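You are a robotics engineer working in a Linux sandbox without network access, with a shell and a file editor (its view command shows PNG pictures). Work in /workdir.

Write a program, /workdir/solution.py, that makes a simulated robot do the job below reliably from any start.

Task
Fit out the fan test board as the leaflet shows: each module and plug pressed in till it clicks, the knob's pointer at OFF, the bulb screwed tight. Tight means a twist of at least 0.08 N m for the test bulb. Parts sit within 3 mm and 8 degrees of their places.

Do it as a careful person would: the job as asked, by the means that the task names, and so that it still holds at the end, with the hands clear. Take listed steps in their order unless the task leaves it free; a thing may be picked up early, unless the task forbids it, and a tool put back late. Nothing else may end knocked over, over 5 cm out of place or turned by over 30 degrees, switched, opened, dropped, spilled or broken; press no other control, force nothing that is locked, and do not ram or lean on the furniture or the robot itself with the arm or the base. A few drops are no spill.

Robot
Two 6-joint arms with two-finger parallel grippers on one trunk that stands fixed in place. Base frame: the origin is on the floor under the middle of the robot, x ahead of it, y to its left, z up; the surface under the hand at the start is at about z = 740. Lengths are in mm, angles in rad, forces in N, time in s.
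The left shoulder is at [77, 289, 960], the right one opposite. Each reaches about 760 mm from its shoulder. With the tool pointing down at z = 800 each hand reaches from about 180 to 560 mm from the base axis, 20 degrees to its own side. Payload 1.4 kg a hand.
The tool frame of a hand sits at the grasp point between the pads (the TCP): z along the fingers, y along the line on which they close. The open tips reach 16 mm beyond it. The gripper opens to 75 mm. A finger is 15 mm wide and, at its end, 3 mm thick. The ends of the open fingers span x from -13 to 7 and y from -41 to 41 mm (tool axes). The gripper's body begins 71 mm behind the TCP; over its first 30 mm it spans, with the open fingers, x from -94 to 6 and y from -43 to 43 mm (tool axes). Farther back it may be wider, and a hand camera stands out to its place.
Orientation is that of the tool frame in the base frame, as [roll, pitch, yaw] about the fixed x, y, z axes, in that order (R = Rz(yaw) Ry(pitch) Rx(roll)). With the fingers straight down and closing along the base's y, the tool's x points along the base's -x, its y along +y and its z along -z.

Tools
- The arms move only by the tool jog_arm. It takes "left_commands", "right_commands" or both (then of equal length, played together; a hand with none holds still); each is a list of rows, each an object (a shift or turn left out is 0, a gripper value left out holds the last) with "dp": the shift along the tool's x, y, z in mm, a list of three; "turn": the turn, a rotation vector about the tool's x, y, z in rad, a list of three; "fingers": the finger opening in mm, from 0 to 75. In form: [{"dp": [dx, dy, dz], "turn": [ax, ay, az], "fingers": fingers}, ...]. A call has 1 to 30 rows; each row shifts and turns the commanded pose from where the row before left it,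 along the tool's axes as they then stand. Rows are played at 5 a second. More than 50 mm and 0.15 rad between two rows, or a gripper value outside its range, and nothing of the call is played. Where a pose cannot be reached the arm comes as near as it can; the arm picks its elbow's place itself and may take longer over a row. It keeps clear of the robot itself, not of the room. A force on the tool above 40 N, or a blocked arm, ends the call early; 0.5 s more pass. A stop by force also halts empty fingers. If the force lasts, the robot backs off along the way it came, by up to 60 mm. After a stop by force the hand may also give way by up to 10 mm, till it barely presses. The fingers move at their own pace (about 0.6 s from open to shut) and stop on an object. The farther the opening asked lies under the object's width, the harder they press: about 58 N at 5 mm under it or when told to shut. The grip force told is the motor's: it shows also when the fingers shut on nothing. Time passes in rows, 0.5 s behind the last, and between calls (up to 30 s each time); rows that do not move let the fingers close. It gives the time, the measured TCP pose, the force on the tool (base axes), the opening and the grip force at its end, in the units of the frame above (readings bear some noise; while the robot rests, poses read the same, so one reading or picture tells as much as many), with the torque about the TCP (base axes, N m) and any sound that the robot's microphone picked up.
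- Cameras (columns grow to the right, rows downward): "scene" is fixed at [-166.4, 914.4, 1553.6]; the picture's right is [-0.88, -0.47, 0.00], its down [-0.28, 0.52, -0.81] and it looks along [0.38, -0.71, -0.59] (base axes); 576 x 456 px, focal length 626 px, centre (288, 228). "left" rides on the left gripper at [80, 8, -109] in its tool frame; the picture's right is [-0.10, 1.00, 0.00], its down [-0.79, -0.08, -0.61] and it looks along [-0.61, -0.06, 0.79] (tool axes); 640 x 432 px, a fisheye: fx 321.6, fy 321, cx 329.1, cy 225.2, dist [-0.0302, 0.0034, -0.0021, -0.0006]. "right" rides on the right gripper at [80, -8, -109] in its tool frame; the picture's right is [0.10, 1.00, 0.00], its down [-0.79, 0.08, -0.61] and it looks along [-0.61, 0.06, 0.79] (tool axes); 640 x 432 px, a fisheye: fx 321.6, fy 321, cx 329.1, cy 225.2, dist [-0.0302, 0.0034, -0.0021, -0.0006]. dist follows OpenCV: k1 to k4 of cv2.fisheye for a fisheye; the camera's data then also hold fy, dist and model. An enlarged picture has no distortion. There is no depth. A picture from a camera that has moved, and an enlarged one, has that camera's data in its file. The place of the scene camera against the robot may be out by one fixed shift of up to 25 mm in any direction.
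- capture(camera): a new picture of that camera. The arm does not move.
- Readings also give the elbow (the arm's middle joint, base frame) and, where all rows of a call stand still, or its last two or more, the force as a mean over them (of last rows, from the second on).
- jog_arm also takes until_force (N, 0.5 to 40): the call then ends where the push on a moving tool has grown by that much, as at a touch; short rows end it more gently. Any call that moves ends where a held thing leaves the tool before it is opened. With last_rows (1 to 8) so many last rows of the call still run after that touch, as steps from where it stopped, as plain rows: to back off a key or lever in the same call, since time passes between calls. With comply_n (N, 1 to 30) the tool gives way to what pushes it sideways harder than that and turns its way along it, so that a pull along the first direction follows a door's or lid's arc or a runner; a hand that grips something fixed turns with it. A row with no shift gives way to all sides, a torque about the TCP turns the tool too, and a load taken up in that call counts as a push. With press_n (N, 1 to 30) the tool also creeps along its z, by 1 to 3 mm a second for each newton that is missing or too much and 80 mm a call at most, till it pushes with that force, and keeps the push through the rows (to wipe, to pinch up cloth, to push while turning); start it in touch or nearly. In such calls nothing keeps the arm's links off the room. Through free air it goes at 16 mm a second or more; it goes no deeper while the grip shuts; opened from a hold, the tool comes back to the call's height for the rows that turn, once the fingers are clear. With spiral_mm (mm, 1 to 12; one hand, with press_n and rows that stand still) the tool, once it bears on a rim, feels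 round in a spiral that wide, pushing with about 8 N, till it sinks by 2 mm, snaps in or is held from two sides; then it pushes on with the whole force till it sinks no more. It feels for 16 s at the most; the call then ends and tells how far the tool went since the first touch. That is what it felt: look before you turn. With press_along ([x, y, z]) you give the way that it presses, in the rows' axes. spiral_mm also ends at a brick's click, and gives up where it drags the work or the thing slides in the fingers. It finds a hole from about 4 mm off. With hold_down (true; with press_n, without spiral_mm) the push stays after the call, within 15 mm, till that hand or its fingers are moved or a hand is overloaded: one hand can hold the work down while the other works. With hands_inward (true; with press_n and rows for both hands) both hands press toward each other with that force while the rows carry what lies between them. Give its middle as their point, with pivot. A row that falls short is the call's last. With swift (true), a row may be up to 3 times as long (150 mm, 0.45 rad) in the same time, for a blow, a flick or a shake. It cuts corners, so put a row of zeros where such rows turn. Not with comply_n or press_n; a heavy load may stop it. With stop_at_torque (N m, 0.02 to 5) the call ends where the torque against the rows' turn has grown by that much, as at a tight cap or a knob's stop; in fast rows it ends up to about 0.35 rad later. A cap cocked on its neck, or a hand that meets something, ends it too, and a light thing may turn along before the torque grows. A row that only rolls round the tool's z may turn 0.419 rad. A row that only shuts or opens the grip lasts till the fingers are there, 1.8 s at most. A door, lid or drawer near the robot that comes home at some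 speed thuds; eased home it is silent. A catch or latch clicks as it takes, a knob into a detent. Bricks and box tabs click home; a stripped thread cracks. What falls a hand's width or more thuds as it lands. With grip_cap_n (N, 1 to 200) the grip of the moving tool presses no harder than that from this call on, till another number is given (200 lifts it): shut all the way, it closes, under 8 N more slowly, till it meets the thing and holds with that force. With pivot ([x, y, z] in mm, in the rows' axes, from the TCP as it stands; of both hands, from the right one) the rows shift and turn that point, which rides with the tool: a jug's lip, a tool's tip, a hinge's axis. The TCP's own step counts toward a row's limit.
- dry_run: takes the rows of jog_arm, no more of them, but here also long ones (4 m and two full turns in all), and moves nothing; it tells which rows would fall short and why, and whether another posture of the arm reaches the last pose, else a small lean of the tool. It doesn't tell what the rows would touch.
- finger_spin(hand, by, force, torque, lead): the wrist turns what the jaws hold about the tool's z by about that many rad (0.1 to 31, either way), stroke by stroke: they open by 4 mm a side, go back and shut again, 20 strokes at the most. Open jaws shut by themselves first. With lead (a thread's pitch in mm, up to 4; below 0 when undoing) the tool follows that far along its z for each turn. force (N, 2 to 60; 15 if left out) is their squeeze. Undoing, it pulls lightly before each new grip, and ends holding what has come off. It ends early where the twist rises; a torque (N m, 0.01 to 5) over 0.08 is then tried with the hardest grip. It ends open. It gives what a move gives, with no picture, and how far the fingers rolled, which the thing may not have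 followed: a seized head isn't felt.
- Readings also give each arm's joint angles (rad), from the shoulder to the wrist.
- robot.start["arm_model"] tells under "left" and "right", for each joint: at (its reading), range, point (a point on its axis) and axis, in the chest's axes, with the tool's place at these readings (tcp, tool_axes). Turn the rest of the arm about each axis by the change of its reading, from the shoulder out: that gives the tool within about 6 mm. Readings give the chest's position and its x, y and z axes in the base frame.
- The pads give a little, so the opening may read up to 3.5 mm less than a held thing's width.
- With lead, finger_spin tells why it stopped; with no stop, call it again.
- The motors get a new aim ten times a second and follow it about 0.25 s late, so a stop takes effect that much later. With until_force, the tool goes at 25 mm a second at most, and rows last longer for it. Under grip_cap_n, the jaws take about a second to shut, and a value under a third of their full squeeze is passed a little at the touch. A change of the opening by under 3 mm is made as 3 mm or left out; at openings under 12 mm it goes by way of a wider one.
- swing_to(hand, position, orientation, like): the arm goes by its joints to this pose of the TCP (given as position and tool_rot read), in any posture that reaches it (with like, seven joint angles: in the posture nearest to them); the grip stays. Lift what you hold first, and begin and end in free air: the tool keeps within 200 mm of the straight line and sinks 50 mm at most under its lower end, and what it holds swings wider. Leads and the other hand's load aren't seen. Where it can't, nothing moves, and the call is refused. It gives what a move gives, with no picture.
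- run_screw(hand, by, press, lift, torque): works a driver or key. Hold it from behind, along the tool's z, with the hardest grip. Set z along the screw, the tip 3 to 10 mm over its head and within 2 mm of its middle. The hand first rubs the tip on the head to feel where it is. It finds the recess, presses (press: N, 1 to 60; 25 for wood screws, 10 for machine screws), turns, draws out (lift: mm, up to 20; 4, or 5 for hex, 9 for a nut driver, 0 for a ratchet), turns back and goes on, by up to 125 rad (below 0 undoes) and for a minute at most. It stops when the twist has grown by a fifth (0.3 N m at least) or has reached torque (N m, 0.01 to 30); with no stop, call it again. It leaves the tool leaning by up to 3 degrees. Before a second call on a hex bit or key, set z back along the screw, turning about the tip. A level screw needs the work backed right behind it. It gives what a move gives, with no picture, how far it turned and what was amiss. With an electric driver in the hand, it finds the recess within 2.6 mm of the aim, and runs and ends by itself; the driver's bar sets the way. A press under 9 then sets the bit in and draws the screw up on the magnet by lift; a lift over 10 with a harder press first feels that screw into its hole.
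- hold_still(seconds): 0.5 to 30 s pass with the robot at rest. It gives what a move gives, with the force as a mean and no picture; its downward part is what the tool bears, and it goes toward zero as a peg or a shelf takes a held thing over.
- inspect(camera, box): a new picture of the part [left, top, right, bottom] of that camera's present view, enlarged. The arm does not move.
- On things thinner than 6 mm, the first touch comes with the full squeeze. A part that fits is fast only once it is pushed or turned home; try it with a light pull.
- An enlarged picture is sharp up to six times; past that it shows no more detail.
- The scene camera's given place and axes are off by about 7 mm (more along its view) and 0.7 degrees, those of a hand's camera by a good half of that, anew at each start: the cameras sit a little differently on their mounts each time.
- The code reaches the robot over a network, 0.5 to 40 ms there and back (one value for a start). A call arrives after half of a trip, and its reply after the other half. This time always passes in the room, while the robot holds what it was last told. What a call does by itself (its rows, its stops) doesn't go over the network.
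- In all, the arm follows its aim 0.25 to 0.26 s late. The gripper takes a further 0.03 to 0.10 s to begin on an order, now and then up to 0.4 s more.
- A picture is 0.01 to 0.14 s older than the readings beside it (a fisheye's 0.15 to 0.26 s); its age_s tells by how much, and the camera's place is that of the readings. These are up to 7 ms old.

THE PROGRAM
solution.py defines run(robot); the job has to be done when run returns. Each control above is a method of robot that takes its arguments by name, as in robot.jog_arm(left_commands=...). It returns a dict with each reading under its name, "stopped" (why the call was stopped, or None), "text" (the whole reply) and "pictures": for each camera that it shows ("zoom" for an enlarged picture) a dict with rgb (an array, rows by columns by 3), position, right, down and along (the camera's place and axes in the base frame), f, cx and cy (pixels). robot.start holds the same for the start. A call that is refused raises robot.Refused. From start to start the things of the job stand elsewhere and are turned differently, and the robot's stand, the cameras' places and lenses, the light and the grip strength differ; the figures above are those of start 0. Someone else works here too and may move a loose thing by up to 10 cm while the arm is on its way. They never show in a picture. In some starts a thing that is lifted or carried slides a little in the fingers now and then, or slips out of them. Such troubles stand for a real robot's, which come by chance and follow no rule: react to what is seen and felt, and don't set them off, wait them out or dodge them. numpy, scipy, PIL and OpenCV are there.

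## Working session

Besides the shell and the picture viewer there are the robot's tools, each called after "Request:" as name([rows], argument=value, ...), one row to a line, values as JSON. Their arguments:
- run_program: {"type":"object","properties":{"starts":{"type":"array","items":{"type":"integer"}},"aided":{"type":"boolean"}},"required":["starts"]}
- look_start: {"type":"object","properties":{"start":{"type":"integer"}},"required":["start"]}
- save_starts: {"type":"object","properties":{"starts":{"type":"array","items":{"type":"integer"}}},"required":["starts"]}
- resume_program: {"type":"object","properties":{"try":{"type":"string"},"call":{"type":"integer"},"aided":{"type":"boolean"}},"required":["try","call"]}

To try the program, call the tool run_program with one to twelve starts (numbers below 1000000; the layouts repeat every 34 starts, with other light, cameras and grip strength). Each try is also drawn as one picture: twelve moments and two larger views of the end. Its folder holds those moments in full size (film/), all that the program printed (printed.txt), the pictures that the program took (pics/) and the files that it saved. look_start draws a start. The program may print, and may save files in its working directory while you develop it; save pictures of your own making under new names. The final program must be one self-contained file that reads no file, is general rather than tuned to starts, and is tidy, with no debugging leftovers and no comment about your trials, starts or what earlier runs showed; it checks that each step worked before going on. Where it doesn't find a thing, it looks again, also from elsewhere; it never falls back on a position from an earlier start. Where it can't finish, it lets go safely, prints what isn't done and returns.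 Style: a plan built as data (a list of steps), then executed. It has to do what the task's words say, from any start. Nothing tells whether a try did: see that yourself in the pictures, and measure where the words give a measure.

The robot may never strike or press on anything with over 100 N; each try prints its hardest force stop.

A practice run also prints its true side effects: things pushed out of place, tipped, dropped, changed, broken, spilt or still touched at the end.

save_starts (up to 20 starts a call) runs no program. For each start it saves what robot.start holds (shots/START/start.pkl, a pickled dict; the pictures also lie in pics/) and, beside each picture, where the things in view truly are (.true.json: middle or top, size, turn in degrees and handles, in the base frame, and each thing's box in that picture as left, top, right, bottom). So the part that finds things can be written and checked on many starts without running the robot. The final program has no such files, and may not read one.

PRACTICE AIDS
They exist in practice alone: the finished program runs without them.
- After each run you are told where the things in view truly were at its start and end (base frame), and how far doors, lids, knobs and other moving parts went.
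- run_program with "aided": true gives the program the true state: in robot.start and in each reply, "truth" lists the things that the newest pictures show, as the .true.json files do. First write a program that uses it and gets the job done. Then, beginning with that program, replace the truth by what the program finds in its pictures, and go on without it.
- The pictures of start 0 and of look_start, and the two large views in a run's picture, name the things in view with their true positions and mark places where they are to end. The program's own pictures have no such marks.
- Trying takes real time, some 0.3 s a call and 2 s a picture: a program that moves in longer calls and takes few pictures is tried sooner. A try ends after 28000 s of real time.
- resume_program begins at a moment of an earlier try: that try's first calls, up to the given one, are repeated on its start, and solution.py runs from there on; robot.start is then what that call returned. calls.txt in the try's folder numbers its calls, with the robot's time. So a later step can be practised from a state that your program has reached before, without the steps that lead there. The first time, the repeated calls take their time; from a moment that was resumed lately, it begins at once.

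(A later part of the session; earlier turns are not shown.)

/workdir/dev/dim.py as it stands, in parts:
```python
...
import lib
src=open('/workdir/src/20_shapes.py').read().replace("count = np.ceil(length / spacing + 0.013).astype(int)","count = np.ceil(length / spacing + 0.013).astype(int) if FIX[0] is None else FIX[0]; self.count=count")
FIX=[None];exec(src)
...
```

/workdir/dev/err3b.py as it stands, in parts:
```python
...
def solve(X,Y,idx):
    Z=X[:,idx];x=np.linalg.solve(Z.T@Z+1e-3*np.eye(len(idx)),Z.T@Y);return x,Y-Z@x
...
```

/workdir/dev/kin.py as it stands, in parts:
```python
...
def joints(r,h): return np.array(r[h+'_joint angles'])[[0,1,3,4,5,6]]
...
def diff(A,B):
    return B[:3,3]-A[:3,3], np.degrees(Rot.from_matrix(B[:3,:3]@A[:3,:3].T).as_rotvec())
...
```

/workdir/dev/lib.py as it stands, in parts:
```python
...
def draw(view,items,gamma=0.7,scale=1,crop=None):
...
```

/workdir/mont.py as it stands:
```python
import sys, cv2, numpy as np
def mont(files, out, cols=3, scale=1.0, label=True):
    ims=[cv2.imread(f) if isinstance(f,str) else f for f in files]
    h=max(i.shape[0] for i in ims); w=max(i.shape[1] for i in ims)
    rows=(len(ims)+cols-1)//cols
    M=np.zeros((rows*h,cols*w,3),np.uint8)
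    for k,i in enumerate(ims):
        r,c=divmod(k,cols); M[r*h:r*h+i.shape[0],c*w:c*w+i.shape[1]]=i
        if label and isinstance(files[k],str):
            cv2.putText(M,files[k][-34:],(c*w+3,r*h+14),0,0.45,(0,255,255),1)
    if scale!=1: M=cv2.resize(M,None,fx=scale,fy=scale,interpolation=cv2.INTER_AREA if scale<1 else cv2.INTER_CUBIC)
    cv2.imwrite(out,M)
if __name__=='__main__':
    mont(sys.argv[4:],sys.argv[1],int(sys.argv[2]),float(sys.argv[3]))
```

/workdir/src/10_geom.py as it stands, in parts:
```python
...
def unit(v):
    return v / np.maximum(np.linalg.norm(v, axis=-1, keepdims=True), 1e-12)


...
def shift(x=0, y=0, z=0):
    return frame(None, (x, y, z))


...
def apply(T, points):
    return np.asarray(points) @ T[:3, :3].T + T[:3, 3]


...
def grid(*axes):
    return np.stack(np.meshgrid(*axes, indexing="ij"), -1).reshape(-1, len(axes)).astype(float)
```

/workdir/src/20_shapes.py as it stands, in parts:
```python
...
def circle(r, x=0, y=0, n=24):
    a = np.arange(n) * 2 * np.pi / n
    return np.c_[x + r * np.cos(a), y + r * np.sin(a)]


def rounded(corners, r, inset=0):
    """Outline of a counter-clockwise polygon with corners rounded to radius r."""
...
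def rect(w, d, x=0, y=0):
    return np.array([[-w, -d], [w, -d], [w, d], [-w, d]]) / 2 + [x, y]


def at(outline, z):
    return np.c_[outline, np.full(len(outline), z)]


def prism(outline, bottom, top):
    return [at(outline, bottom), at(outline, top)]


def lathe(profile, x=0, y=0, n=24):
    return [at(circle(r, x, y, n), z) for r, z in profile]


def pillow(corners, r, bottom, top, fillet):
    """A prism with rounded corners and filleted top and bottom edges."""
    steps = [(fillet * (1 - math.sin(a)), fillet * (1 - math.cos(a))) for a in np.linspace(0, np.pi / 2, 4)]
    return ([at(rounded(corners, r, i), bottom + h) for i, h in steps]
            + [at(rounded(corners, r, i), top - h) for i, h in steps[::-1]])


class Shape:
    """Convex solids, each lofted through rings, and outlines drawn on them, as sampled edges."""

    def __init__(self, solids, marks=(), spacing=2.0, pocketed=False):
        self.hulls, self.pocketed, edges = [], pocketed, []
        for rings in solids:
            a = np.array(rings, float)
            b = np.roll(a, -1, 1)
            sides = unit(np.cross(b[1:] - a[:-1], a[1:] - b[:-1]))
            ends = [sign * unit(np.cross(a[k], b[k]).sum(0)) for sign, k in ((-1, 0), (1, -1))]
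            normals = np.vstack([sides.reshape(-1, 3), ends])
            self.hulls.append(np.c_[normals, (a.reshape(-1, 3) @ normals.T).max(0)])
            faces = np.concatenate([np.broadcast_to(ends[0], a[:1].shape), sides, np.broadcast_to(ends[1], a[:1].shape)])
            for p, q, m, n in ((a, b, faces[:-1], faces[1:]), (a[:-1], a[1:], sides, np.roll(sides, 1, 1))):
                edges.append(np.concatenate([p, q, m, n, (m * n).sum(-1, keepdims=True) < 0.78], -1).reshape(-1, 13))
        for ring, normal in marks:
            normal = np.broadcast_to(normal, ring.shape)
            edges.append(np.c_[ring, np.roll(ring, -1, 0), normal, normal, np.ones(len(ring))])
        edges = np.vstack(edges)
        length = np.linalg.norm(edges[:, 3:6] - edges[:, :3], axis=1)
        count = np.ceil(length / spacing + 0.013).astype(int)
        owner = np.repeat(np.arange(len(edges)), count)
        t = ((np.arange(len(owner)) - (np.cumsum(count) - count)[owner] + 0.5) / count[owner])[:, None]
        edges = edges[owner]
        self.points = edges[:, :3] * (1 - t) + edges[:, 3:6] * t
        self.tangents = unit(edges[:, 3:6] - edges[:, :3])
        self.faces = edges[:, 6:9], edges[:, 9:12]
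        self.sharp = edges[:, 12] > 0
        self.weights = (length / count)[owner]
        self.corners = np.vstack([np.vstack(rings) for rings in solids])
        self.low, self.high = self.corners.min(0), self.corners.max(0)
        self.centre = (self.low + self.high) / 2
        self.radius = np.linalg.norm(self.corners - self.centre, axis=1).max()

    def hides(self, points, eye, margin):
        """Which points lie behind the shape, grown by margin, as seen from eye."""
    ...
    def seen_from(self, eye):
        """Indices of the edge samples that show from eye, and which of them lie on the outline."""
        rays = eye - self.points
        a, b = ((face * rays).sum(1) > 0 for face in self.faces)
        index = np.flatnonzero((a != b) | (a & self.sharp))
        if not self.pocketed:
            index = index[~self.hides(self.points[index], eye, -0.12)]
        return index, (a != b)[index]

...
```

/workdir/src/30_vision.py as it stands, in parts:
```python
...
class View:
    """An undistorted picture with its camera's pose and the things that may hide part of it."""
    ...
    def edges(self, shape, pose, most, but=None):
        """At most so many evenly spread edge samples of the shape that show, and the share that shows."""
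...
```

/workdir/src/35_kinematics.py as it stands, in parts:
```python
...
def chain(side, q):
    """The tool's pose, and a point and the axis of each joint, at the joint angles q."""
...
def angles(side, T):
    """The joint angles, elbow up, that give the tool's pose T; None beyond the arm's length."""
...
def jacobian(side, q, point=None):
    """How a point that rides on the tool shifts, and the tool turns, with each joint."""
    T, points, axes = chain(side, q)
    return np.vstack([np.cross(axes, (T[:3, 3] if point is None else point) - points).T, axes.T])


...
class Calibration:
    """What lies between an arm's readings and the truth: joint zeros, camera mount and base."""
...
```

Request:
run_program(starts=[0,2])

```text
start 0: the program ran to its end; ended at 193 s after 173 calls; force stops 0; side effects: none; picture: runs/009_start0/film.png
truly, at the start (base frame, mm): bulb holder middle [396.0, 208.0, 763.0], turned 97.0 degrees; capacitor socket middle [493.0, 232.0, 753.0], turned -9.0 degrees; two-pin socket middle [273.0, -26.0, 753.0], turned 34.0 degrees; three-pin socket middle [431.0, 306.0, 753.0], turned -176.0 degrees; main switch middle [283.0, -263.0, 755.0], turned 77.0 degrees; fuse base middle [336.0, 344.0, 753.0], turned 127.0 degrees; pilot lamp middle [325.0, -97.0, 756.0], turned 121.0 degrees; rocker switch middle [257.0, 113.0, 755.0], turned -120.0 degrees; rocker switch middle [338.0, -16.0, 755.0], turned -3.0 degrees; rocker switch middle [488.0, -434.0, 755.0], turned -154.0 degrees; fan regulator middle [331.0, 275.0, 759.0], turned 83.0 degrees; test bulb middle [576.0, -79.0, 776.0], turned 157.0 degrees; fuse carrier middle [373.0, 53.0, 749.0], turned 16.0 degrees; regulator knob middle [384.0, -45.0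, 749.0], turned 88.0 degrees; test capacitor middle [566.0, 36.0, 752.0], turned -28.0 degrees; test capacitor middle [416.0, -320.0, 766.0], turned 1.0 degrees
truly, at the end (base frame, mm): bulb holder middle [396.0, 208.0, 763.0], turned 97.0 degrees; capacitor socket middle [493.0, 232.0, 753.0], turned -9.0 degrees; two-pin socket middle [273.0, -26.0, 753.0], turned 34.0 degrees; three-pin socket middle [431.0, 306.0, 753.0], turned -176.0 degrees; main switch middle [283.0, -263.0, 755.0], turned 77.0 degrees; fuse base middle [336.0, 344.0, 753.0], turned 127.0 degrees; pilot lamp middle [325.0, -97.0, 756.0], turned 121.0 degrees; rocker switch middle [257.0, 113.0, 755.0], turned -120.0 degrees; rocker switch middle [338.0, -16.0, 755.0], turned -3.0 degrees; rocker switch middle [488.0, -434.0, 755.0], turned -154.0 degrees; fan regulator middle [331.0, 275.0, 759.0], turned 83.0 degrees; test bulb middle [576.0, -79.0, 776.0], turned 157.0 degrees; fuse carrier middle [373.0, 53.0, 749.0], turned 16.0 degrees; regulator knob middle [384.0, -45.0, 749.0], turned 88.0 degrees; test capacitor middle [566.0, 36.0, 752.0], turned -28.0 degrees; test capacitor middle [416.0, -320.0, 766.0], turned 1.0 degrees

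start 2: the program ran to its end; ended at 189 s after 173 calls; force stops 0; side effects: none; picture: runs/009_start2/film.png
truly, at the start (base frame, mm): bulb holder middle [466.0, 267.0, 763.0], turned -1.0 degrees; capacitor socket middle [264.0, 295.0, 753.0], turned -105.0 degrees; two-pin socket middle [271.0, -91.0, 753.0], turned -121.0 degrees; three-pin socket middle [306.0, 129.0, 753.0], turned 26.0 degrees; main switch middle [234.0, 143.0, 755.0], turned -45.0 degrees; fuse base middle [336.0, -23.0, 753.0], turned 0.0 degrees; pilot lamp middle [275.0, -21.0, 756.0], turned 125.0 degrees; rocker switch middle [306.0, -218.0, 755.0], turned 160.0 degrees; rocker switch middle [525.0, -41.0, 755.0], turned 11.0 degrees; rocker switch middle [270.0, 46.0, 755.0], turned 52.0 degrees; fan regulator middle [340.0, 222.0, 759.0], turned -62.0 degrees; test bulb middle [466.0, -287.0, 782.0], turned -99.0 degrees; fuse carrier middle [589.0, -273.0, 749.0], turned -35.0 degrees; regulator knob middle [365.0, -418.0, 749.0], turned 21.0 degrees; test capacitor middle [271.0, -161.0, 752.0], turned 29.0 degrees; test capacitor middle [422.0, -359.0, 752.0], turned 113.0 degrees
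truly, at the end (base frame, mm): bulb holder middle [466.0, 267.0, 763.0], turned -1.0 degrees; capacitor socket middle [264.0, 295.0, 753.0], turned -105.0 degrees; two-pin socket middle [271.0, -91.0, 753.0], turned -121.0 degrees; three-pin socket middle [306.0, 129.0, 753.0], turned 26.0 degrees; main switch middle [234.0, 143.0, 755.0], turned -45.0 degrees; fuse base middle [336.0, -23.0, 753.0], turned 0.0 degrees; pilot lamp middle [275.0, -21.0, 756.0], turned 125.0 degrees; rocker switch middle [306.0, -218.0, 755.0], turned 160.0 degrees; rocker switch middle [525.0, -41.0, 755.0], turned 11.0 degrees; rocker switch middle [270.0, 46.0, 755.0], turned 52.0 degrees; fan regulator middle [340.0, 222.0, 759.0], turned -62.0 degrees; test bulb middle [466.0, -287.0, 782.0], turned -99.0 degrees; fuse carrier middle [589.0, -273.0, 749.0], turned -35.0 degrees; regulator knob middle [365.0, -418.0, 749.0], turned 21.0 degrees; test capacitor middle [271.0, -161.0, 752.0], turned 29.0 degrees; test capacitor middle [422.0, -359.0, 752.0], turned 113.0 degrees
```

```bash
cd /workdir; python3 -c "import matplotlib" 2>&1; cat > dev/k1.py <<'E'
import pickle,numpy as np,cv2
np.set_printoptions(precision=2,suppress=True,linewidth=170)
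W,H=300,260;im=np.full((H*4,W*6,3),255,np.uint8);r=0
for s in (0,2):
    L=pickle.load(open(f'runs/009_start{s}/log.pkl','rb'))
    for h in('left','right'):
        for j in range(6):
            ox,oy=j*W,r*H;xm=[1.1,2.7,2.3,2.3,2.4,2][j];ym=xm*.6
            P=lambda x,y:(int(ox+W/2+x/xm*W/2),int(oy+H/2-y/ym*H/2))
            for x in np.arange(-2.5,2.6,.5):
                if abs(x)<xm: cv2.line(im,P(x,-ym),P(x,ym),(220,220,220))
                if abs(x)<ym: cv2.line(im,P(-xm,x),P(xm,x),(220,220,220))
            cv2.rectangle(im,(ox,oy),(ox+W,oy+H),(0,0,0))
            for l in L[1:]:
                d=l[h];cv2.circle(im,P(np.degrees(d['a'][j]),np.clip(np.degrees(d['after'][j]-d['q'][j]),-ym,ym)),2,{1:(0,0,255),2:(0,160,0),3:(255,0,0)}[l['n']],-1)
        r+=1
cv2.imwrite('tmp/m.png',im)
print(np.diff([l['t'] for l in L])[:12])
E
python3 dev/k1.py
```

```text
Traceback (most recent call last):
  File "<string>", line 1, in <module>
    import matplotlib
ModuleNotFoundError: No module named 'matplotlib'
[0.9 1.1 1.4 0.9 0.9 1.1 1.4 0.9 0.9 1.1 1.4 0.9]
```

View /workdir/tmp/m.png

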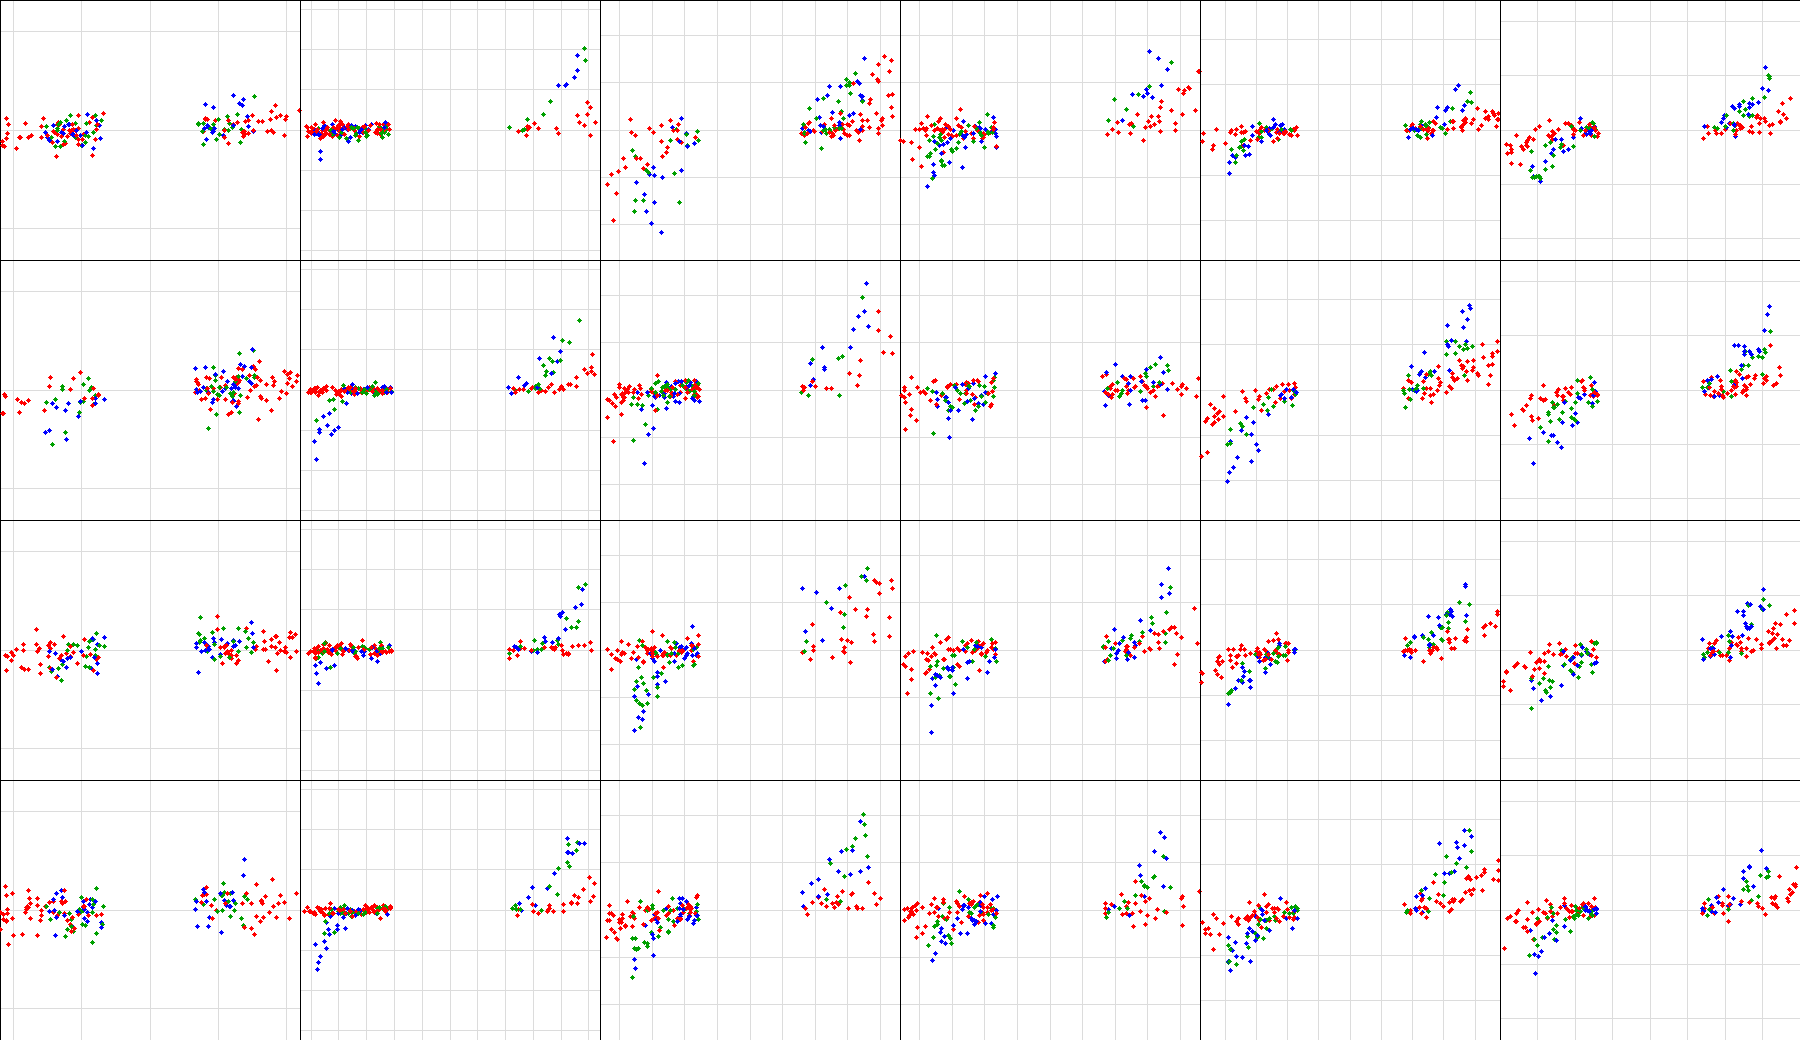

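```bash
cd /workdir; cat > dev/k2.py <<'E'
import pickle,numpy as np,cv2
np.set_printoptions(precision=3,suppress=True,linewidth=170)
W,H=300,260;im=np.full((H*4,W*6,3),255,np.uint8);r=0
for s in (0,2):
    L=pickle.load(open(f'runs/009_start{s}/log.pkl','rb'))
    for h in('left','right'):
        print(np.degrees([l[h]['after']-l[h]['j'] for l in L]).std(0),np.degrees([l[h]['after']-l[h]['j'] for l in L]).mean(0))
        for j in range(6):
            ox,oy=j*W,r*H;xm=[1.1,2.7,2.3,2.3,2.4,2][j];ym=xm*.5
            P=lambda x,y:(int(ox+W/2+x/xm*W/2),int(oy+H/2-y/ym*H/2))
            for x in np.arange(-2.5,2.6,.5):
                if abs(x)<xm: cv2.line(im,P(x,-ym),P(x,ym),(220,220,220))
                if abs(x)<ym: cv2.line(im,P(-xm,x),P(xm,x),(220,220,220))
            cv2.rectangle(im,(ox,oy),(ox+W,oy+H),(0,0,0))
            for l0,l in zip(L,L[1:]):
                d=l[h];q=l0[h]['j'][j];cv2.circle(im,P(np.degrees(d['a'][j]+d['q'][j]-q),np.clip(np.degrees(d['j'][j]-q),-ym,ym)),2,{1:(0,0,255),2:(0,160,0),3:(255,0,0)}[l['n']],-1)
        r+=1
cv2.imwrite('tmp/m.png',im)
for l in L[20:32]: print(l['n'],np.degrees(l['left']['a']),l['left']['j'],l['left']['after'])
E
python3 dev/k2.py
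```

```text
[0.037 0.053 0.071 0.066 0.048 0.05 ] [-0.002  0.006 -0.006  0.011 -0.     0.005]
[0.041 0.043 0.065 0.082 0.059 0.05 ] [ 0.004  0.01  -0.013  0.008  0.001  0.006]
[0.039 0.045 0.076 0.069 0.051 0.051] [ 0.009 -0.008  0.003 -0.005  0.     0.008]
[0.041 0.042 0.06  0.075 0.067 0.053] [-0.008  0.005 -0.     0.007 -0.009  0.002]
1 [-0.661  2.125 -1.335  1.907  2.331  1.087] [0.291 0.665 1.443 0.88  1.607 0.3  ] [0.292 0.664 1.444 0.878 1.608 0.301]
1 [-0.928  2.007 -0.863 -1.675  2.366  1.492] [0.291 0.665 1.443 0.88  1.614 0.302] [0.292 0.665 1.442 0.879 1.616 0.302]
2 [ 0.421 -2.148 -1.582 -1.725  1.34   0.719] [0.293 0.665 1.435 0.878 1.618 0.302] [0.292 0.665 1.435 0.877 1.617 0.301]
3 [-0.388  1.191 -1.077  1.707 -1.122 -1.586] [0.293 0.665 1.435 0.887 1.618 0.295] [0.292 0.665 1.434 0.887 1.618 0.296]
1 [-0.999 -2.148 -1.319 -1.293  0.882 -1.409] [0.291 0.665 1.435 0.887 1.618 0.295] [0.292 0.665 1.434 0.888 1.618 0.296]
1 [-0.982 -1.83   1.915  1.17  -1.023  1.582] [0.291 0.665 1.435 0.887 1.618 0.297] [0.292 0.665 1.435 0.888 1.619 0.299]
2 [ 0.519  1.567  1.781  0.821 -1.169 -1.34 ] [0.291 0.665 1.449 0.888 1.618 0.291] [0.291 0.665 1.448 0.888 1.619 0.294]
3 [ 0.567 -2.371 -0.893  0.828 -1.609 -1.186] [0.291 0.658 1.449 0.887 1.613 0.288] [0.292 0.658 1.449 0.886 1.613 0.288]
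1 [-0.434 -1.208  1.446 -0.951  0.988 -1.597] [0.291 0.658 1.449 0.887 1.613 0.288] [0.291 0.658 1.45  0.886 1.613 0.288]
1 [ 0.956  2.321 -1.818 -1.88   1.287  1.824] [0.291 0.658 1.449 0.885 1.613 0.293] [0.291 0.659 1.448 0.886 1.613 0.293]
2 [ 0.357  2.312 -0.859  0.898  1.277 -1.32 ] [0.293 0.67  1.449 0.885 1.613 0.286] [0.293 0.672 1.445 0.887 1.613 0.287]
3 [ 0.411  1.226 -1.631 -1.799  1.584 -1.023] [0.293 0.672 1.436 0.88  1.62  0.286] [0.293 0.672 1.434 0.882 1.62  0.286]
```

View /workdir/tmp/m.png

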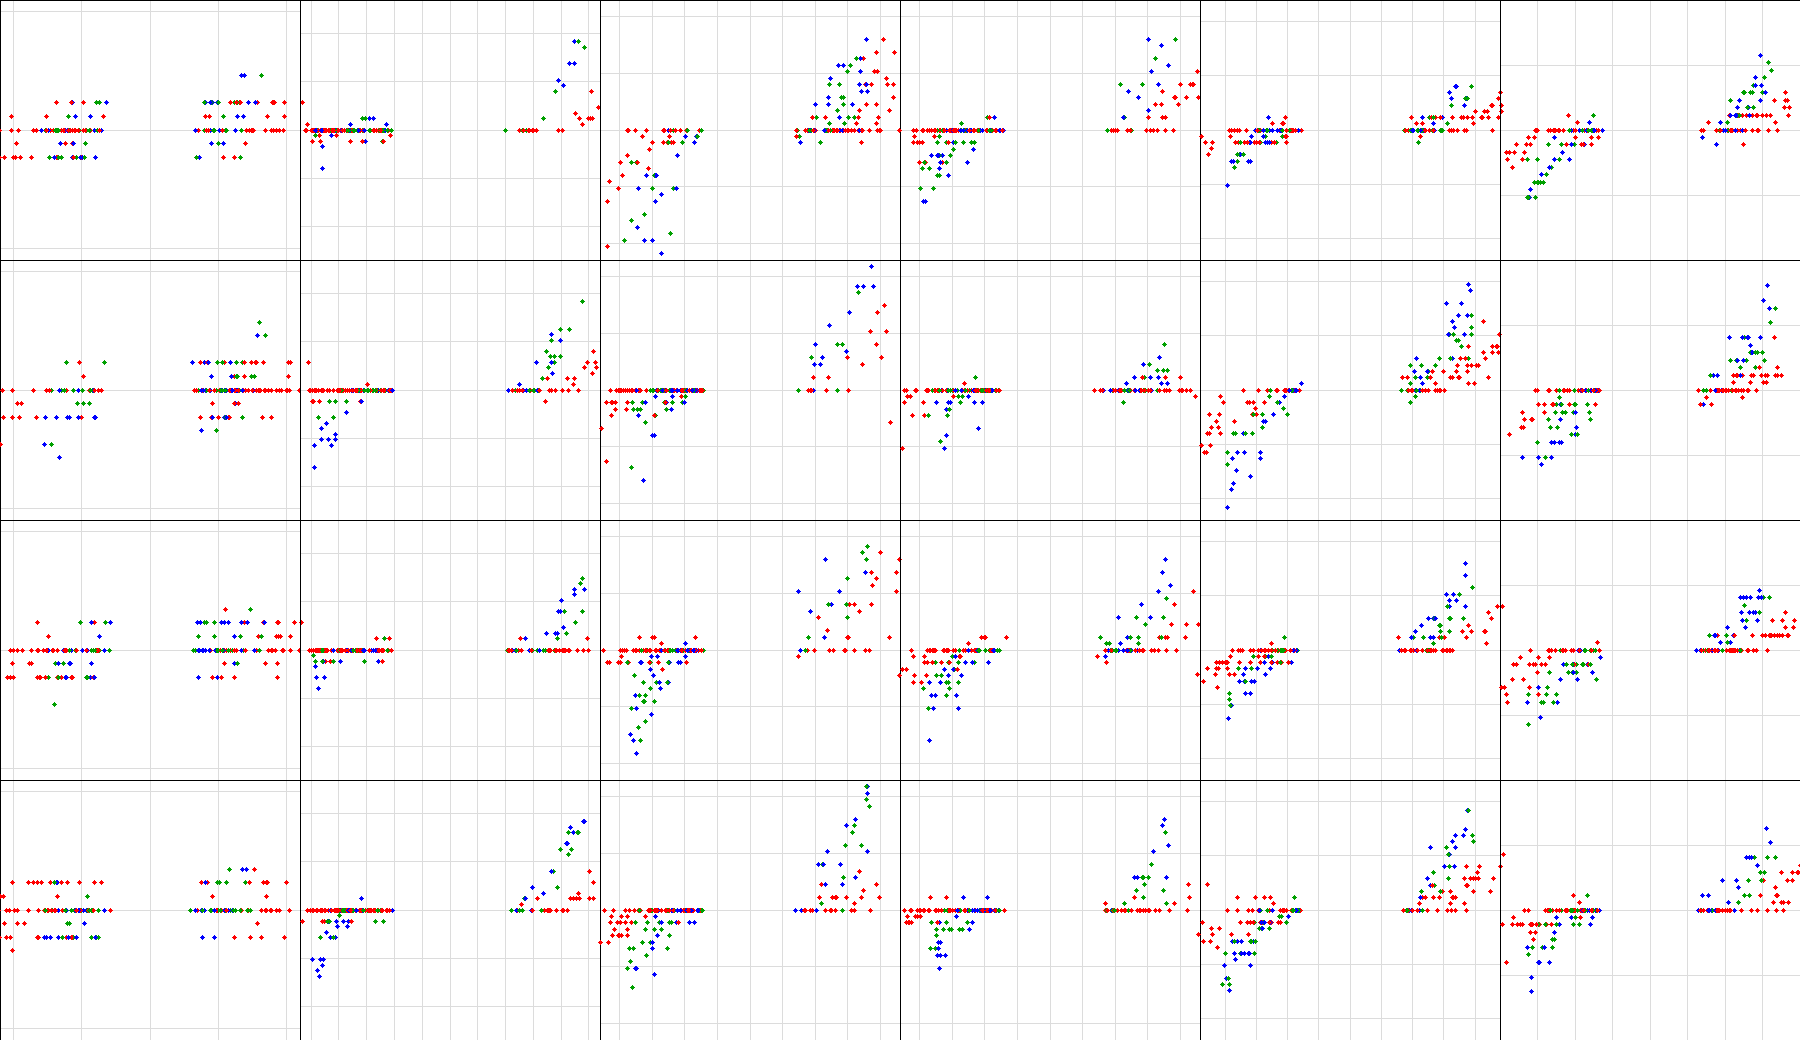

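```bash
cd /workdir; cat > dev/k3.py <<'E'
from lib import *
import kin
from c1 import qp
for name in ('runs/004_start0','runs/004_start2','runs/004_start5','runs/007_start0'):
  L=pickle.load(open(name+'/log.pkl','rb'))
  for h in SIDES:
    E=[];Tq=[]
    for l in L:
        if l['h']!=h or 'cmd' not in l: continue
        q=kin.joints(l,h);c=angles(SIDES[h],l['cmd'])
        if c is None or q[2]<.6 or abs(c-q).max()>.06: continue
        J=jacobian(SIDES[h],q);J[:3]/=1000;w=np.r_[l[h+'_mean force'],l[h+'_torque']]
        E.append(c-q);Tq.append(-J.T@w)
    E=np.array(E);Tq=np.array(Tq);k=[np.polyfit(E[:,j],Tq[:,j],1) for j in range(6)]
    print(name,h,len(E),np.array([a[0] for a in k]),np.array([a[1] for a in k]),np.array([np.std(Tq[:,j]-np.polyval(k[j],E[:,j])) for j in range(6)]),np.degrees(np.median(abs(E),0)))
    del l
  del L
E
python3 dev/k3.py
```

```text
runs/004_start0 left 24 [ 28.83 -25.92 100.05 -20.73   4.54   3.07] [-0.06 -0.07 -0.09 -0.29  0.    0.05] [0.57 0.64 0.55 1.26 0.13 0.21] [0.24 0.98 0.9  1.02 1.12 0.82]
runs/004_start0 right 23 [ 31.25 -19.27  98.05  -3.76   3.87   5.15] [ 0.02 -0.31  0.04 -0.26 -0.02  0.09] [0.36 0.65 0.7  1.19 0.1  0.17] [0.2  0.84 0.88 1.16 0.86 0.78]
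runs/004_start2 left 24 [ 28.56 -26.32 100.49 -19.76   5.     2.82] [-0.03 -0.1  -0.19 -0.32  0.01  0.06] [0.57 0.6  0.52 1.24 0.13 0.2 ] [0.22 1.06 0.97 1.15 0.96 0.78]
runs/004_start2 right 23 [ 27.42 -20.33  90.29 -10.76   3.13   5.26] [ 0.02 -0.33 -0.12 -0.23 -0.02  0.09] [0.38 0.65 0.65 1.17 0.12 0.17] [0.25 0.96 1.01 1.16 1.   0.96]
runs/004_start5 left 24 [ 32.13 -29.97  99.8  -27.55   4.57   1.35] [-0.06 -0.06 -0.1  -0.22  0.01  0.06] [0.55 0.59 0.66 1.24 0.14 0.21] [0.23 1.03 0.88 0.94 1.09 0.68]
runs/004_start5 right 23 [ 26.51 -14.84  96.98  -9.04   3.14   6.8 ] [ 0.03 -0.31  0.07 -0.21 -0.03  0.09] [0.39 0.68 0.63 1.2  0.13 0.16] [0.3  1.09 0.94 1.18 1.12 0.67]
runs/007_start0 left 43 [ 36.67 -26.34  99.91 -50.69   4.22  -0.04] [ 0.02 -0.3   0.2   0.03 -0.03  0.04] [0.52 0.36 0.53 0.75 0.18 0.16] [0.14 1.19 0.91 1.14 1.15 0.88]
runs/007_start0 right 56 [ 27.06 -22.63 108.72 -35.7    3.25   4.4 ] [ 0.25 -0.15  0.   -0.22 -0.01  0.04] [0.41 0.42 0.41 1.04 0.15 0.14] [0.17 1.2  0.9  1.23 0.9  0.82]
```

```bash
cd /workdir; cat > dev/k4.py <<'E'
from lib import *
import kin
from scipy.optimize import least_squares
L=pickle.load(open('runs/004_start0/log.pkl','rb'))
D=[]
for l in L:
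    h=l['h'];q=kin.joints(l,h);c=angles(SIDES[h],l['cmd'])
    if c is None or q[2]<.6 or abs(c-q).max()>.06: continue
    J=jacobian(SIDES[h],q);J[:3]/=1000;D.append((J,c-q,np.r_[l[h+'_mean force'],l[h+'_torque']]))
def model(x,J,e):
    tau=x[:6]*e+x[8:14];S=np.diag([1,1,1]+[x[6]]*3)
    A=(J.T@S);return -S@np.linalg.solve(A.T@A+x[7]**2*np.eye(6),A.T@tau)
def res(x): return np.concatenate([(model(x,J,e)-w)*[1,1,1,10,10,10] for J,e,w in D])
r=least_squares(res,[80,80,80,10,10,10,.3,.05,0,0,0,0,0,0]);print(r.x,r.fun.reshape(-1,6).std(0),np.array([w for _,_,w in D]).std(0))
for J,e,w in D[:6]: print(np.degrees(e),w,model(r.x,J,e))
E
python3 dev/k4.py
```

```text
[ 47.25  38.13 199.45   9.14  25.11  30.16   0.07  -0.19  -0.05  -0.1   -0.13  -0.1   -0.06   0.09] [2.04 1.4  1.2  0.65 0.75 0.43] [4.69 2.84 2.19 0.09 0.09 0.06]
[ 0.05  1.13  0.56 -0.91  1.11 -0.93] [ 1.08 -1.02  2.65  0.    0.12  0.04] [ 0.78 -1.19  2.07 -0.04  0.06  0.05]
[ 0.08  1.37 -1.17  1.05 -0.98  0.94] [-8.02  3.17 -2.05  0.   -0.12 -0.08] [-5.34  3.51 -1.07  0.01 -0.09 -0.03]
[-0.27  0.6   0.47  0.98 -1.23  0.81] [ 0.55 -0.25  1.27  0.03 -0.11 -0.09] [ 1.47 -0.88  1.08  0.06 -0.1  -0.1 ]
[-0.33  1.35 -0.88 -1.56  1.15 -0.86] [-8.82  4.63 -1.86 -0.03  0.1   0.06] [-4.71  2.19 -0.18 -0.05  0.03  0.06]
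[ 0.23 -0.88  1.26  0.83 -1.12 -0.73] [ 4.49 -0.31  2.08  0.07 -0.07  0.11] [ 5.88 -0.5   2.6   0.07  0.04  0.04]
[-0.47 -0.75  0.84 -1.11 -1.34  0.72] [ 3.47 -0.03  2.64  0.09  0.08  0.02] [ 2.78  0.19  2.99  0.1   0.08 -0.09]
```

```bash
cd /workdir; cat > src/25_catalogue.py <<'E'
# ---------------------------------------------------------------- the board and its parts

TABLE, PLATE = 740.0, 780.0
UP = np.array([0.0, 0.0, 1.0])
BODY, CAP = 16.0, 27.0
WINDOWS = [(-104, 35, 48), (-24, 35, 74), (52, 35, 32), (116, 35, 48), (-116, -35, 26), (-80, -35, 30),
           (-44, -35, 26), (-4, -35, 26), (27, -35, 26), (58, -35, 26), (116, -35, 48)]
PLATE_OUTLINE = rect(292, 141, 8, -1)


def drawn(outline, z):
    return at(outline, z + 0.05), UP


def board_shape():
    """The board, with x to the right and y to the back, and its origin on the plate."""
    marks = [drawn(rounded(PLATE_OUTLINE, 3), -0.05)]
    for x, y, width in WINDOWS:
        window = rect(width - 3.6, 40.4, x, y)
        marks.append(drawn(window, -0.05))
        for a, b in zip(at(window, -3), np.roll(at(window, -3), -1, 0)):
            marks.append((np.array([a + 4 * unit(b - a), b - 4 * unit(b - a)]), np.cross(UP, unit(b - a))))
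    return Shape([], marks)


def module(width, solids=(), marks=()):
    body = [at(rect(width - 6.6, 37.4), 0), *prism(rect(width - 4, 40), 1.3, BODY + 0.2)]
    return Shape([body, prism(rounded(rect(width, 44), 2), BODY, CAP), *solids], marks, 1.5)


def pin(r, top, x, y):
    return lathe([(r - 0.9, 0), (r, 1.1), (r, top + 0.3)], x, y, 10)


def blade(y):
    return [at(rect(1, 6, 0, y), 0), *prism(rect(2, 7, 0, y), 0.8, 13.3)]


def holes(*places):
    return [drawn(circle(r, x, y, 12), CAP) for r, x, y in places]


def dome(r, z, rise, start=0.0):
    return [(r * math.cos(a), z + rise * math.sin(a)) for a in np.linspace(start, 1.42, 7)]


PLUG_OUTLINE = [(-19, -18), (19, -18), (19, 2), (8, 20), (-8, 20), (-19, 2)]
SHAPES = {
    "bulb holder": module(48, [lathe([(18, CAP - 0.2), (18, 45.7)], n=32)], [drawn(circle(13.3, n=32), 45.7)]),
    "capacitor socket": module(74, marks=holes(*[(1.75, x, y) for x, y in grid([-19, 19], [-5, 5])])),
    "two-pin socket": module(32, marks=holes((2.25, 0, -8), (2.25, 0, 8))),
    "three-pin socket": module(48, marks=holes((3.75, 0, 11), (2.75, -9.5, -8), (2.75, 9.5, -8))),
    "main switch": module(26, [pillow(rect(15, 30), 2.05, 22, 31, 2)]),
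    "fuse base": module(30, marks=[drawn(rect(2.6, 7.6, 0, y), CAP) for y in (-11, 11)]),
    "pilot lamp": module(26, [lathe([(7, CAP - 0.2)] + dome(7, 28.7, 3), n=20)]),
    "rocker switch": module(26, [pillow(rect(15, 30), 2.05, 22, 31, 2)]),
    "fan regulator": module(48, [lathe([(3, CAP - 0.2), (3, 37), (2, 38)], n=16)],
                            [drawn(rect(13, 6, x, 17.35), CAP) for x in (-14.5, 14.5)]),
    "bulb": Shape([lathe([(11.7, 0), (12.7, 1.5), (12.7, 17.2)]), lathe([(14.5, 17), (16, 30.2)]),
                   lathe([(16, 30), (20.6, 40.5)] + dome(22.6, 49.5, 22.6, -0.15))], spacing=1.5),
    "fuse carrier": Shape([pillow(rect(18, 38), 3.05, 13, 33, 3), blade(-11), blade(11)], spacing=1.2),
    "knob": Shape([lathe([(12, 0), (12, 11.2)]), lathe([(12.45, 11), (12.45, 19.2)])],
                  [drawn(rect(2.2, 9.8, 0, 6.8), 19.2)], 1.2),
    "capacitor": Shape([lathe([(12, 12), (12, 52.2), (11.2, 53)], n=32), pin(1.5, 12, 0, -5), pin(1.5, 12, 0, 5)],
                       [(at(circle(12.05, n=32), z), at(circle(1, n=32), 0)) for z in (41.4, 46.5)], 1.2),
    "neon tester": Shape([pillow(rect(22, 34), 4.05, 16.2, 38.2, 4), pin(2, 16.2, 0, -8), pin(2, 16.2, 0, 8),
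                          lathe([(5, 38), (3, 41.2)], n=16)], spacing=1.2),
    "three-pin plug": Shape([pillow(PLUG_OUTLINE, 4, 16.3, 40, 1.5), pin(3.5, 16.3, 0, 11), pin(2.5, 16.3, -9.5, -8),
                             pin(2.5, 16.3, 9.5, -8)] + [lathe([(3, 39.8), (2, 42)], x, -7, 12) for x in (-10, 0, 10)],
                            spacing=1.2),
}
BOARD = board_shape()
BOARD_BOX = Shape([prism(rect(298, 147, 8, -1), TABLE - PLATE, 0)], spacing=20)


E
python3 - <<'E'
s=open('/workdir/src/20_shapes.py').read()
s=s.replace("def __init__(self, solids, marks=(), spacing=2.0, pocketed=False):\n        self.hulls, self.pocketed, edges = [], pocketed, []","def __init__(self, solids, marks=(), spacing=2.0):\n        self.hulls, edges = [], []")
s=s.replace("        if not self.pocketed:\n            index = index[~self.hides(self.points[index], eye, -0.12)]\n","        index = index[~self.hides(self.points[index], eye, -0.12)]\n")
s=s.replace("self.corners = np.vstack([np.vstack(rings) for rings in solids])","self.corners = np.vstack([np.vstack(rings) for rings in solids] or [ring for ring, _ in marks])")
s=s.replace("""            edges.append(np.c_[ring, np.roll(ring, -1, 0), normal, normal, np.ones(len(ring))])""","""            sides = np.c_[ring, np.roll(ring, -1, 0), normal, normal, np.ones(len(ring))]
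            edges.append(sides if len(ring) > 2 else sides[:1])""")
open('/workdir/src/20_shapes.py','w').write(s)
E
cat > src/40_hand.py <<'E'
# ---------------------------------------------------------------- the hand's shape

FINGER = np.array([(16, -6.5, 3), (5, -17, 5), (-8, -28, 7.5), (-21, -40, 12), (-33, -53, 17), (-48, -93, 22), (-60, -93, 22)])


def finger_shape(sign):
    """A finger with its pad in the plane y = 0; FINGER lists z, its back edge's x and its thickness."""
    rings = [at(rect(6.5 - back, thick, (6.5 + back) / 2, sign * thick / 2), z) for z, back, thick in FINGER[::-1]]
    return Shape([rings[k:k + 2] for k in range(len(rings) - 1)], spacing=20)


def finger_points():
    points = []
    for z in (16, 12, 8, 3, -3, -10, -18, -27, -37, -48, -60):
        back, thick = (np.interp(-z, -FINGER[:, 0], FINGER[:, k]) for k in (1, 2))
        points.append(grid(np.linspace(back, 6.5, 3 + int((6.5 - back) / 18)), [0, thick], [z]))
    return np.vstack(points)


FINGER_SHAPES = {sign: finger_shape(sign) for sign in (-1, 1)}
FINGER_POINTS = finger_points()
PALM_BALLS = np.vstack([np.c_[grid([-82, -56, -30, -4], [-32, 0, 32], [-76]), np.full(12, 15)],
                        [(-44, 0, z, 31) for z in (-105, -135, -166)], [(-80, 0, -98, 20)]])
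CAMERA_BALLS = np.array([(x, 8, -119, 7) for x in range(-5, 80, 12)] + [(87, 8, -118, 18)], float)


def hand_balls(side, q, T, gap):
    """Centres and radii of balls that cover the hand, its camera and the wrist; the fingers' come first."""
    finger = FINGER_POINTS + [0, gap / 2, 0]
    local = np.vstack([finger, finger * [1, -1, 1], PALM_BALLS[:, :3], CAMERA_BALLS[:, :3] * [1, side, 1]])
    spin = side * q[5]
    wrist = apply(T, [-44, 0, -166.3]) + np.outer([45, 72], T[:3, :3] @ [-math.cos(spin), -math.sin(spin), 0])
    radii = np.r_[np.zeros(2 * len(finger)), PALM_BALLS[:, 3], CAMERA_BALLS[:, 3], 42, 42]
    return np.vstack([apply(T, local), wrist]), radii


def finger_covers(T, gap, margin):
    return [(shape, T @ shift(y=sign * gap / 2), margin) for sign, shape in FINGER_SHAPES.items()]


E
cat > dev/h1.py <<'E'
from lib import *
L=pickle.load(open('runs/007_start0/log.pkl','rb'));E_,B=pickle.load(open('tmp/cal7.pkl','rb'));ims=[]
for i in (95,96,97,98,99,100):
    l=L[i];h=l['h'];c=Calibration(SIDES[h],E_[h]);v=View(l['pic'],c.mount);print(i,h,l['tag'],l[h+'_grip_width'])
    ims.append(draw(v,[(Shape([[np.vstack(x) for x in [r]][0] for r in []] or [[at(rect(6.5 - back, thick, (6.5 + back) / 2, sg * thick / 2), z) for z, back, thick in FINGER[::-1]][k:k+2] for k in range(6)],spacing=1.5),shift(y=sg*l[h+'_grip_width']/2)) for sg in(-1,1)],gamma=.5))
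mont(ims,'tmp/m.png',3)
import kin
q=np.array([.3,.5,1.4,.8,1.7,.7]);T,P,ax=chain(1,q);print(unit(hand_balls(1,q,T,0)[0][-1]-P[4]),ax[4]);T,P,ax=chain(-1,q);print(unit(hand_balls(-1,q,T,0)[0][-1]-P[4]),ax[4])
E
python3 dev/h1.py
```

```text
Traceback (most recent call last):
  File "/workdir/dev/h1.py", line 4, in <module>
    l=L[i];h=l['h'];c=Calibration(SIDES[h],E_[h]);v=View(l['pic'],c.mount);print(i,h,l['tag'],l[h+'_grip_width'])
                                                                                              ~^^^^^^^^^^^^^^^^^
KeyError: 'left_grip_width'
```

View /workdir/tmp/m.png

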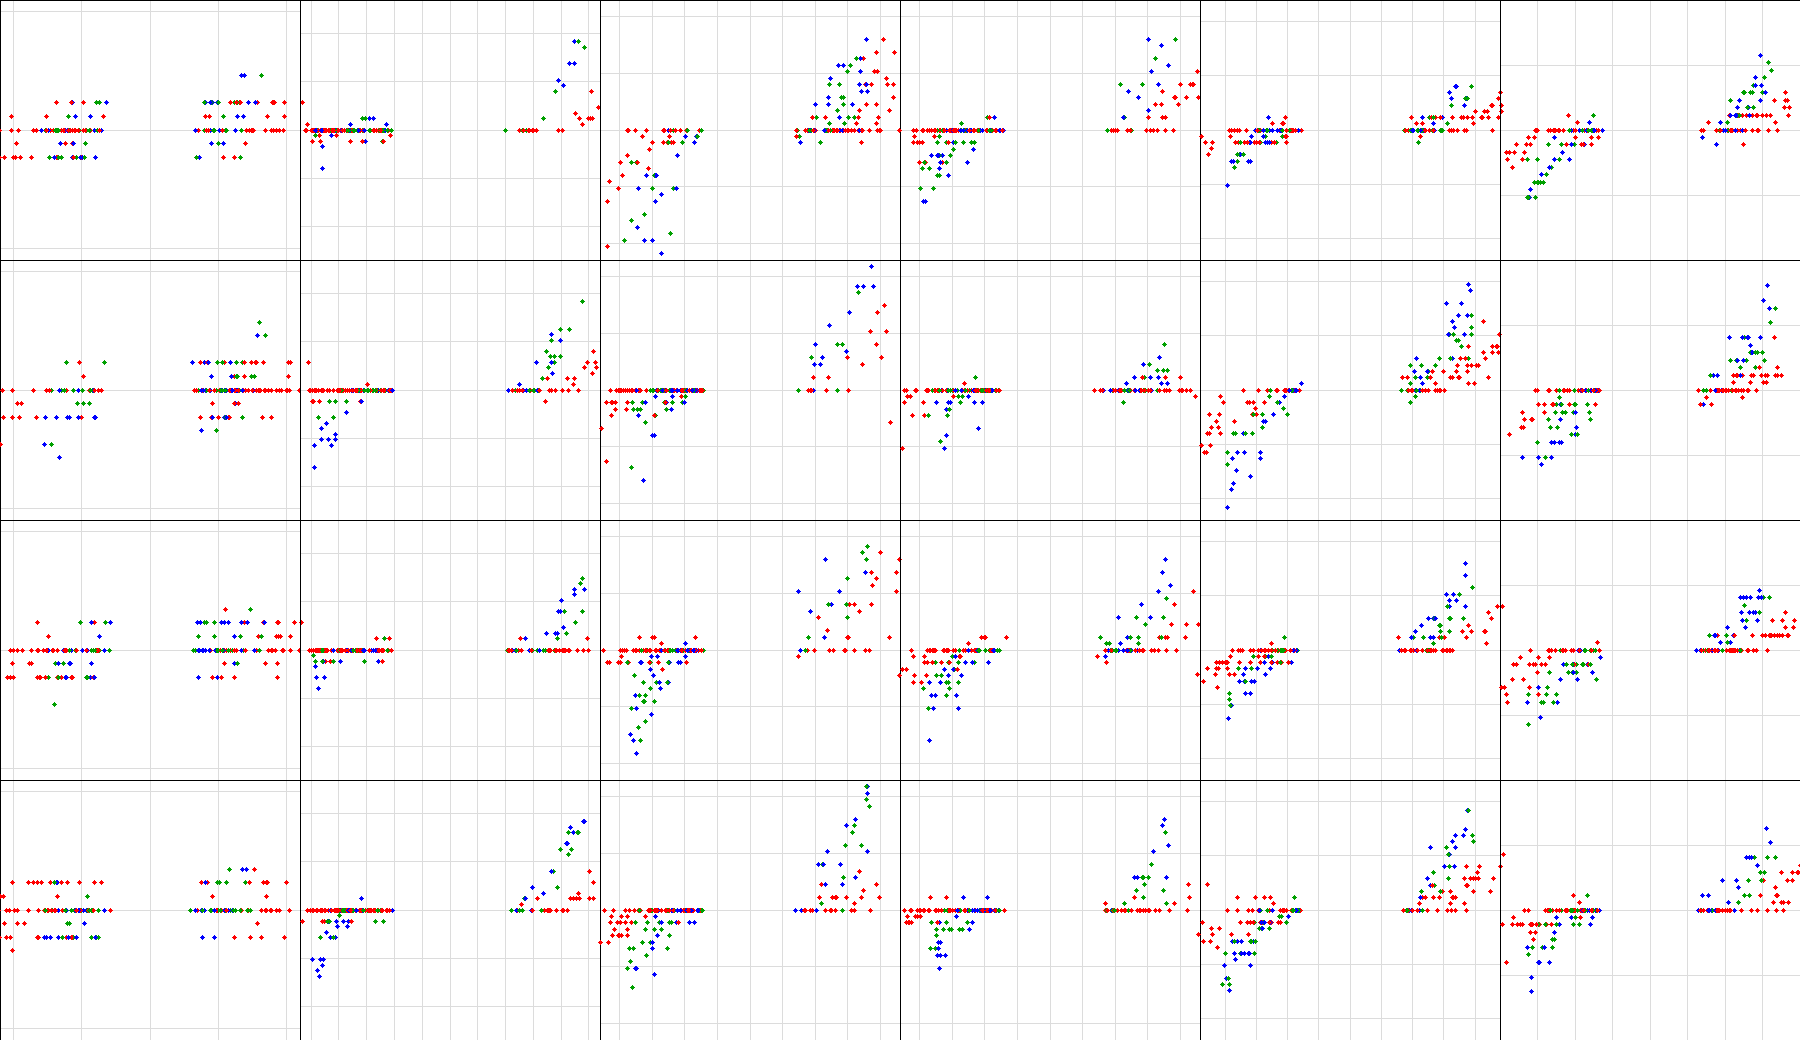

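```bash
cd /workdir; sed -i "s/print(i,h,l\['tag'\],l\[h+'_grip_width'\])/w=[0,40,75][(i-95)%3];print(i,h,l['tag'])/; s/l\[h+'_grip_width'\]/w/" dev/h1.py; python3 dev/h1.py && echo ok
```

```text
95 left own0
96 left own40
97 left own75
98 right grip
99 right grip
100 right grip
[ 0.86 -0.27  0.43] [ 0.86 -0.27  0.43]
[0.86 0.27 0.43] [-0.86 -0.27 -0.43]
ok
```

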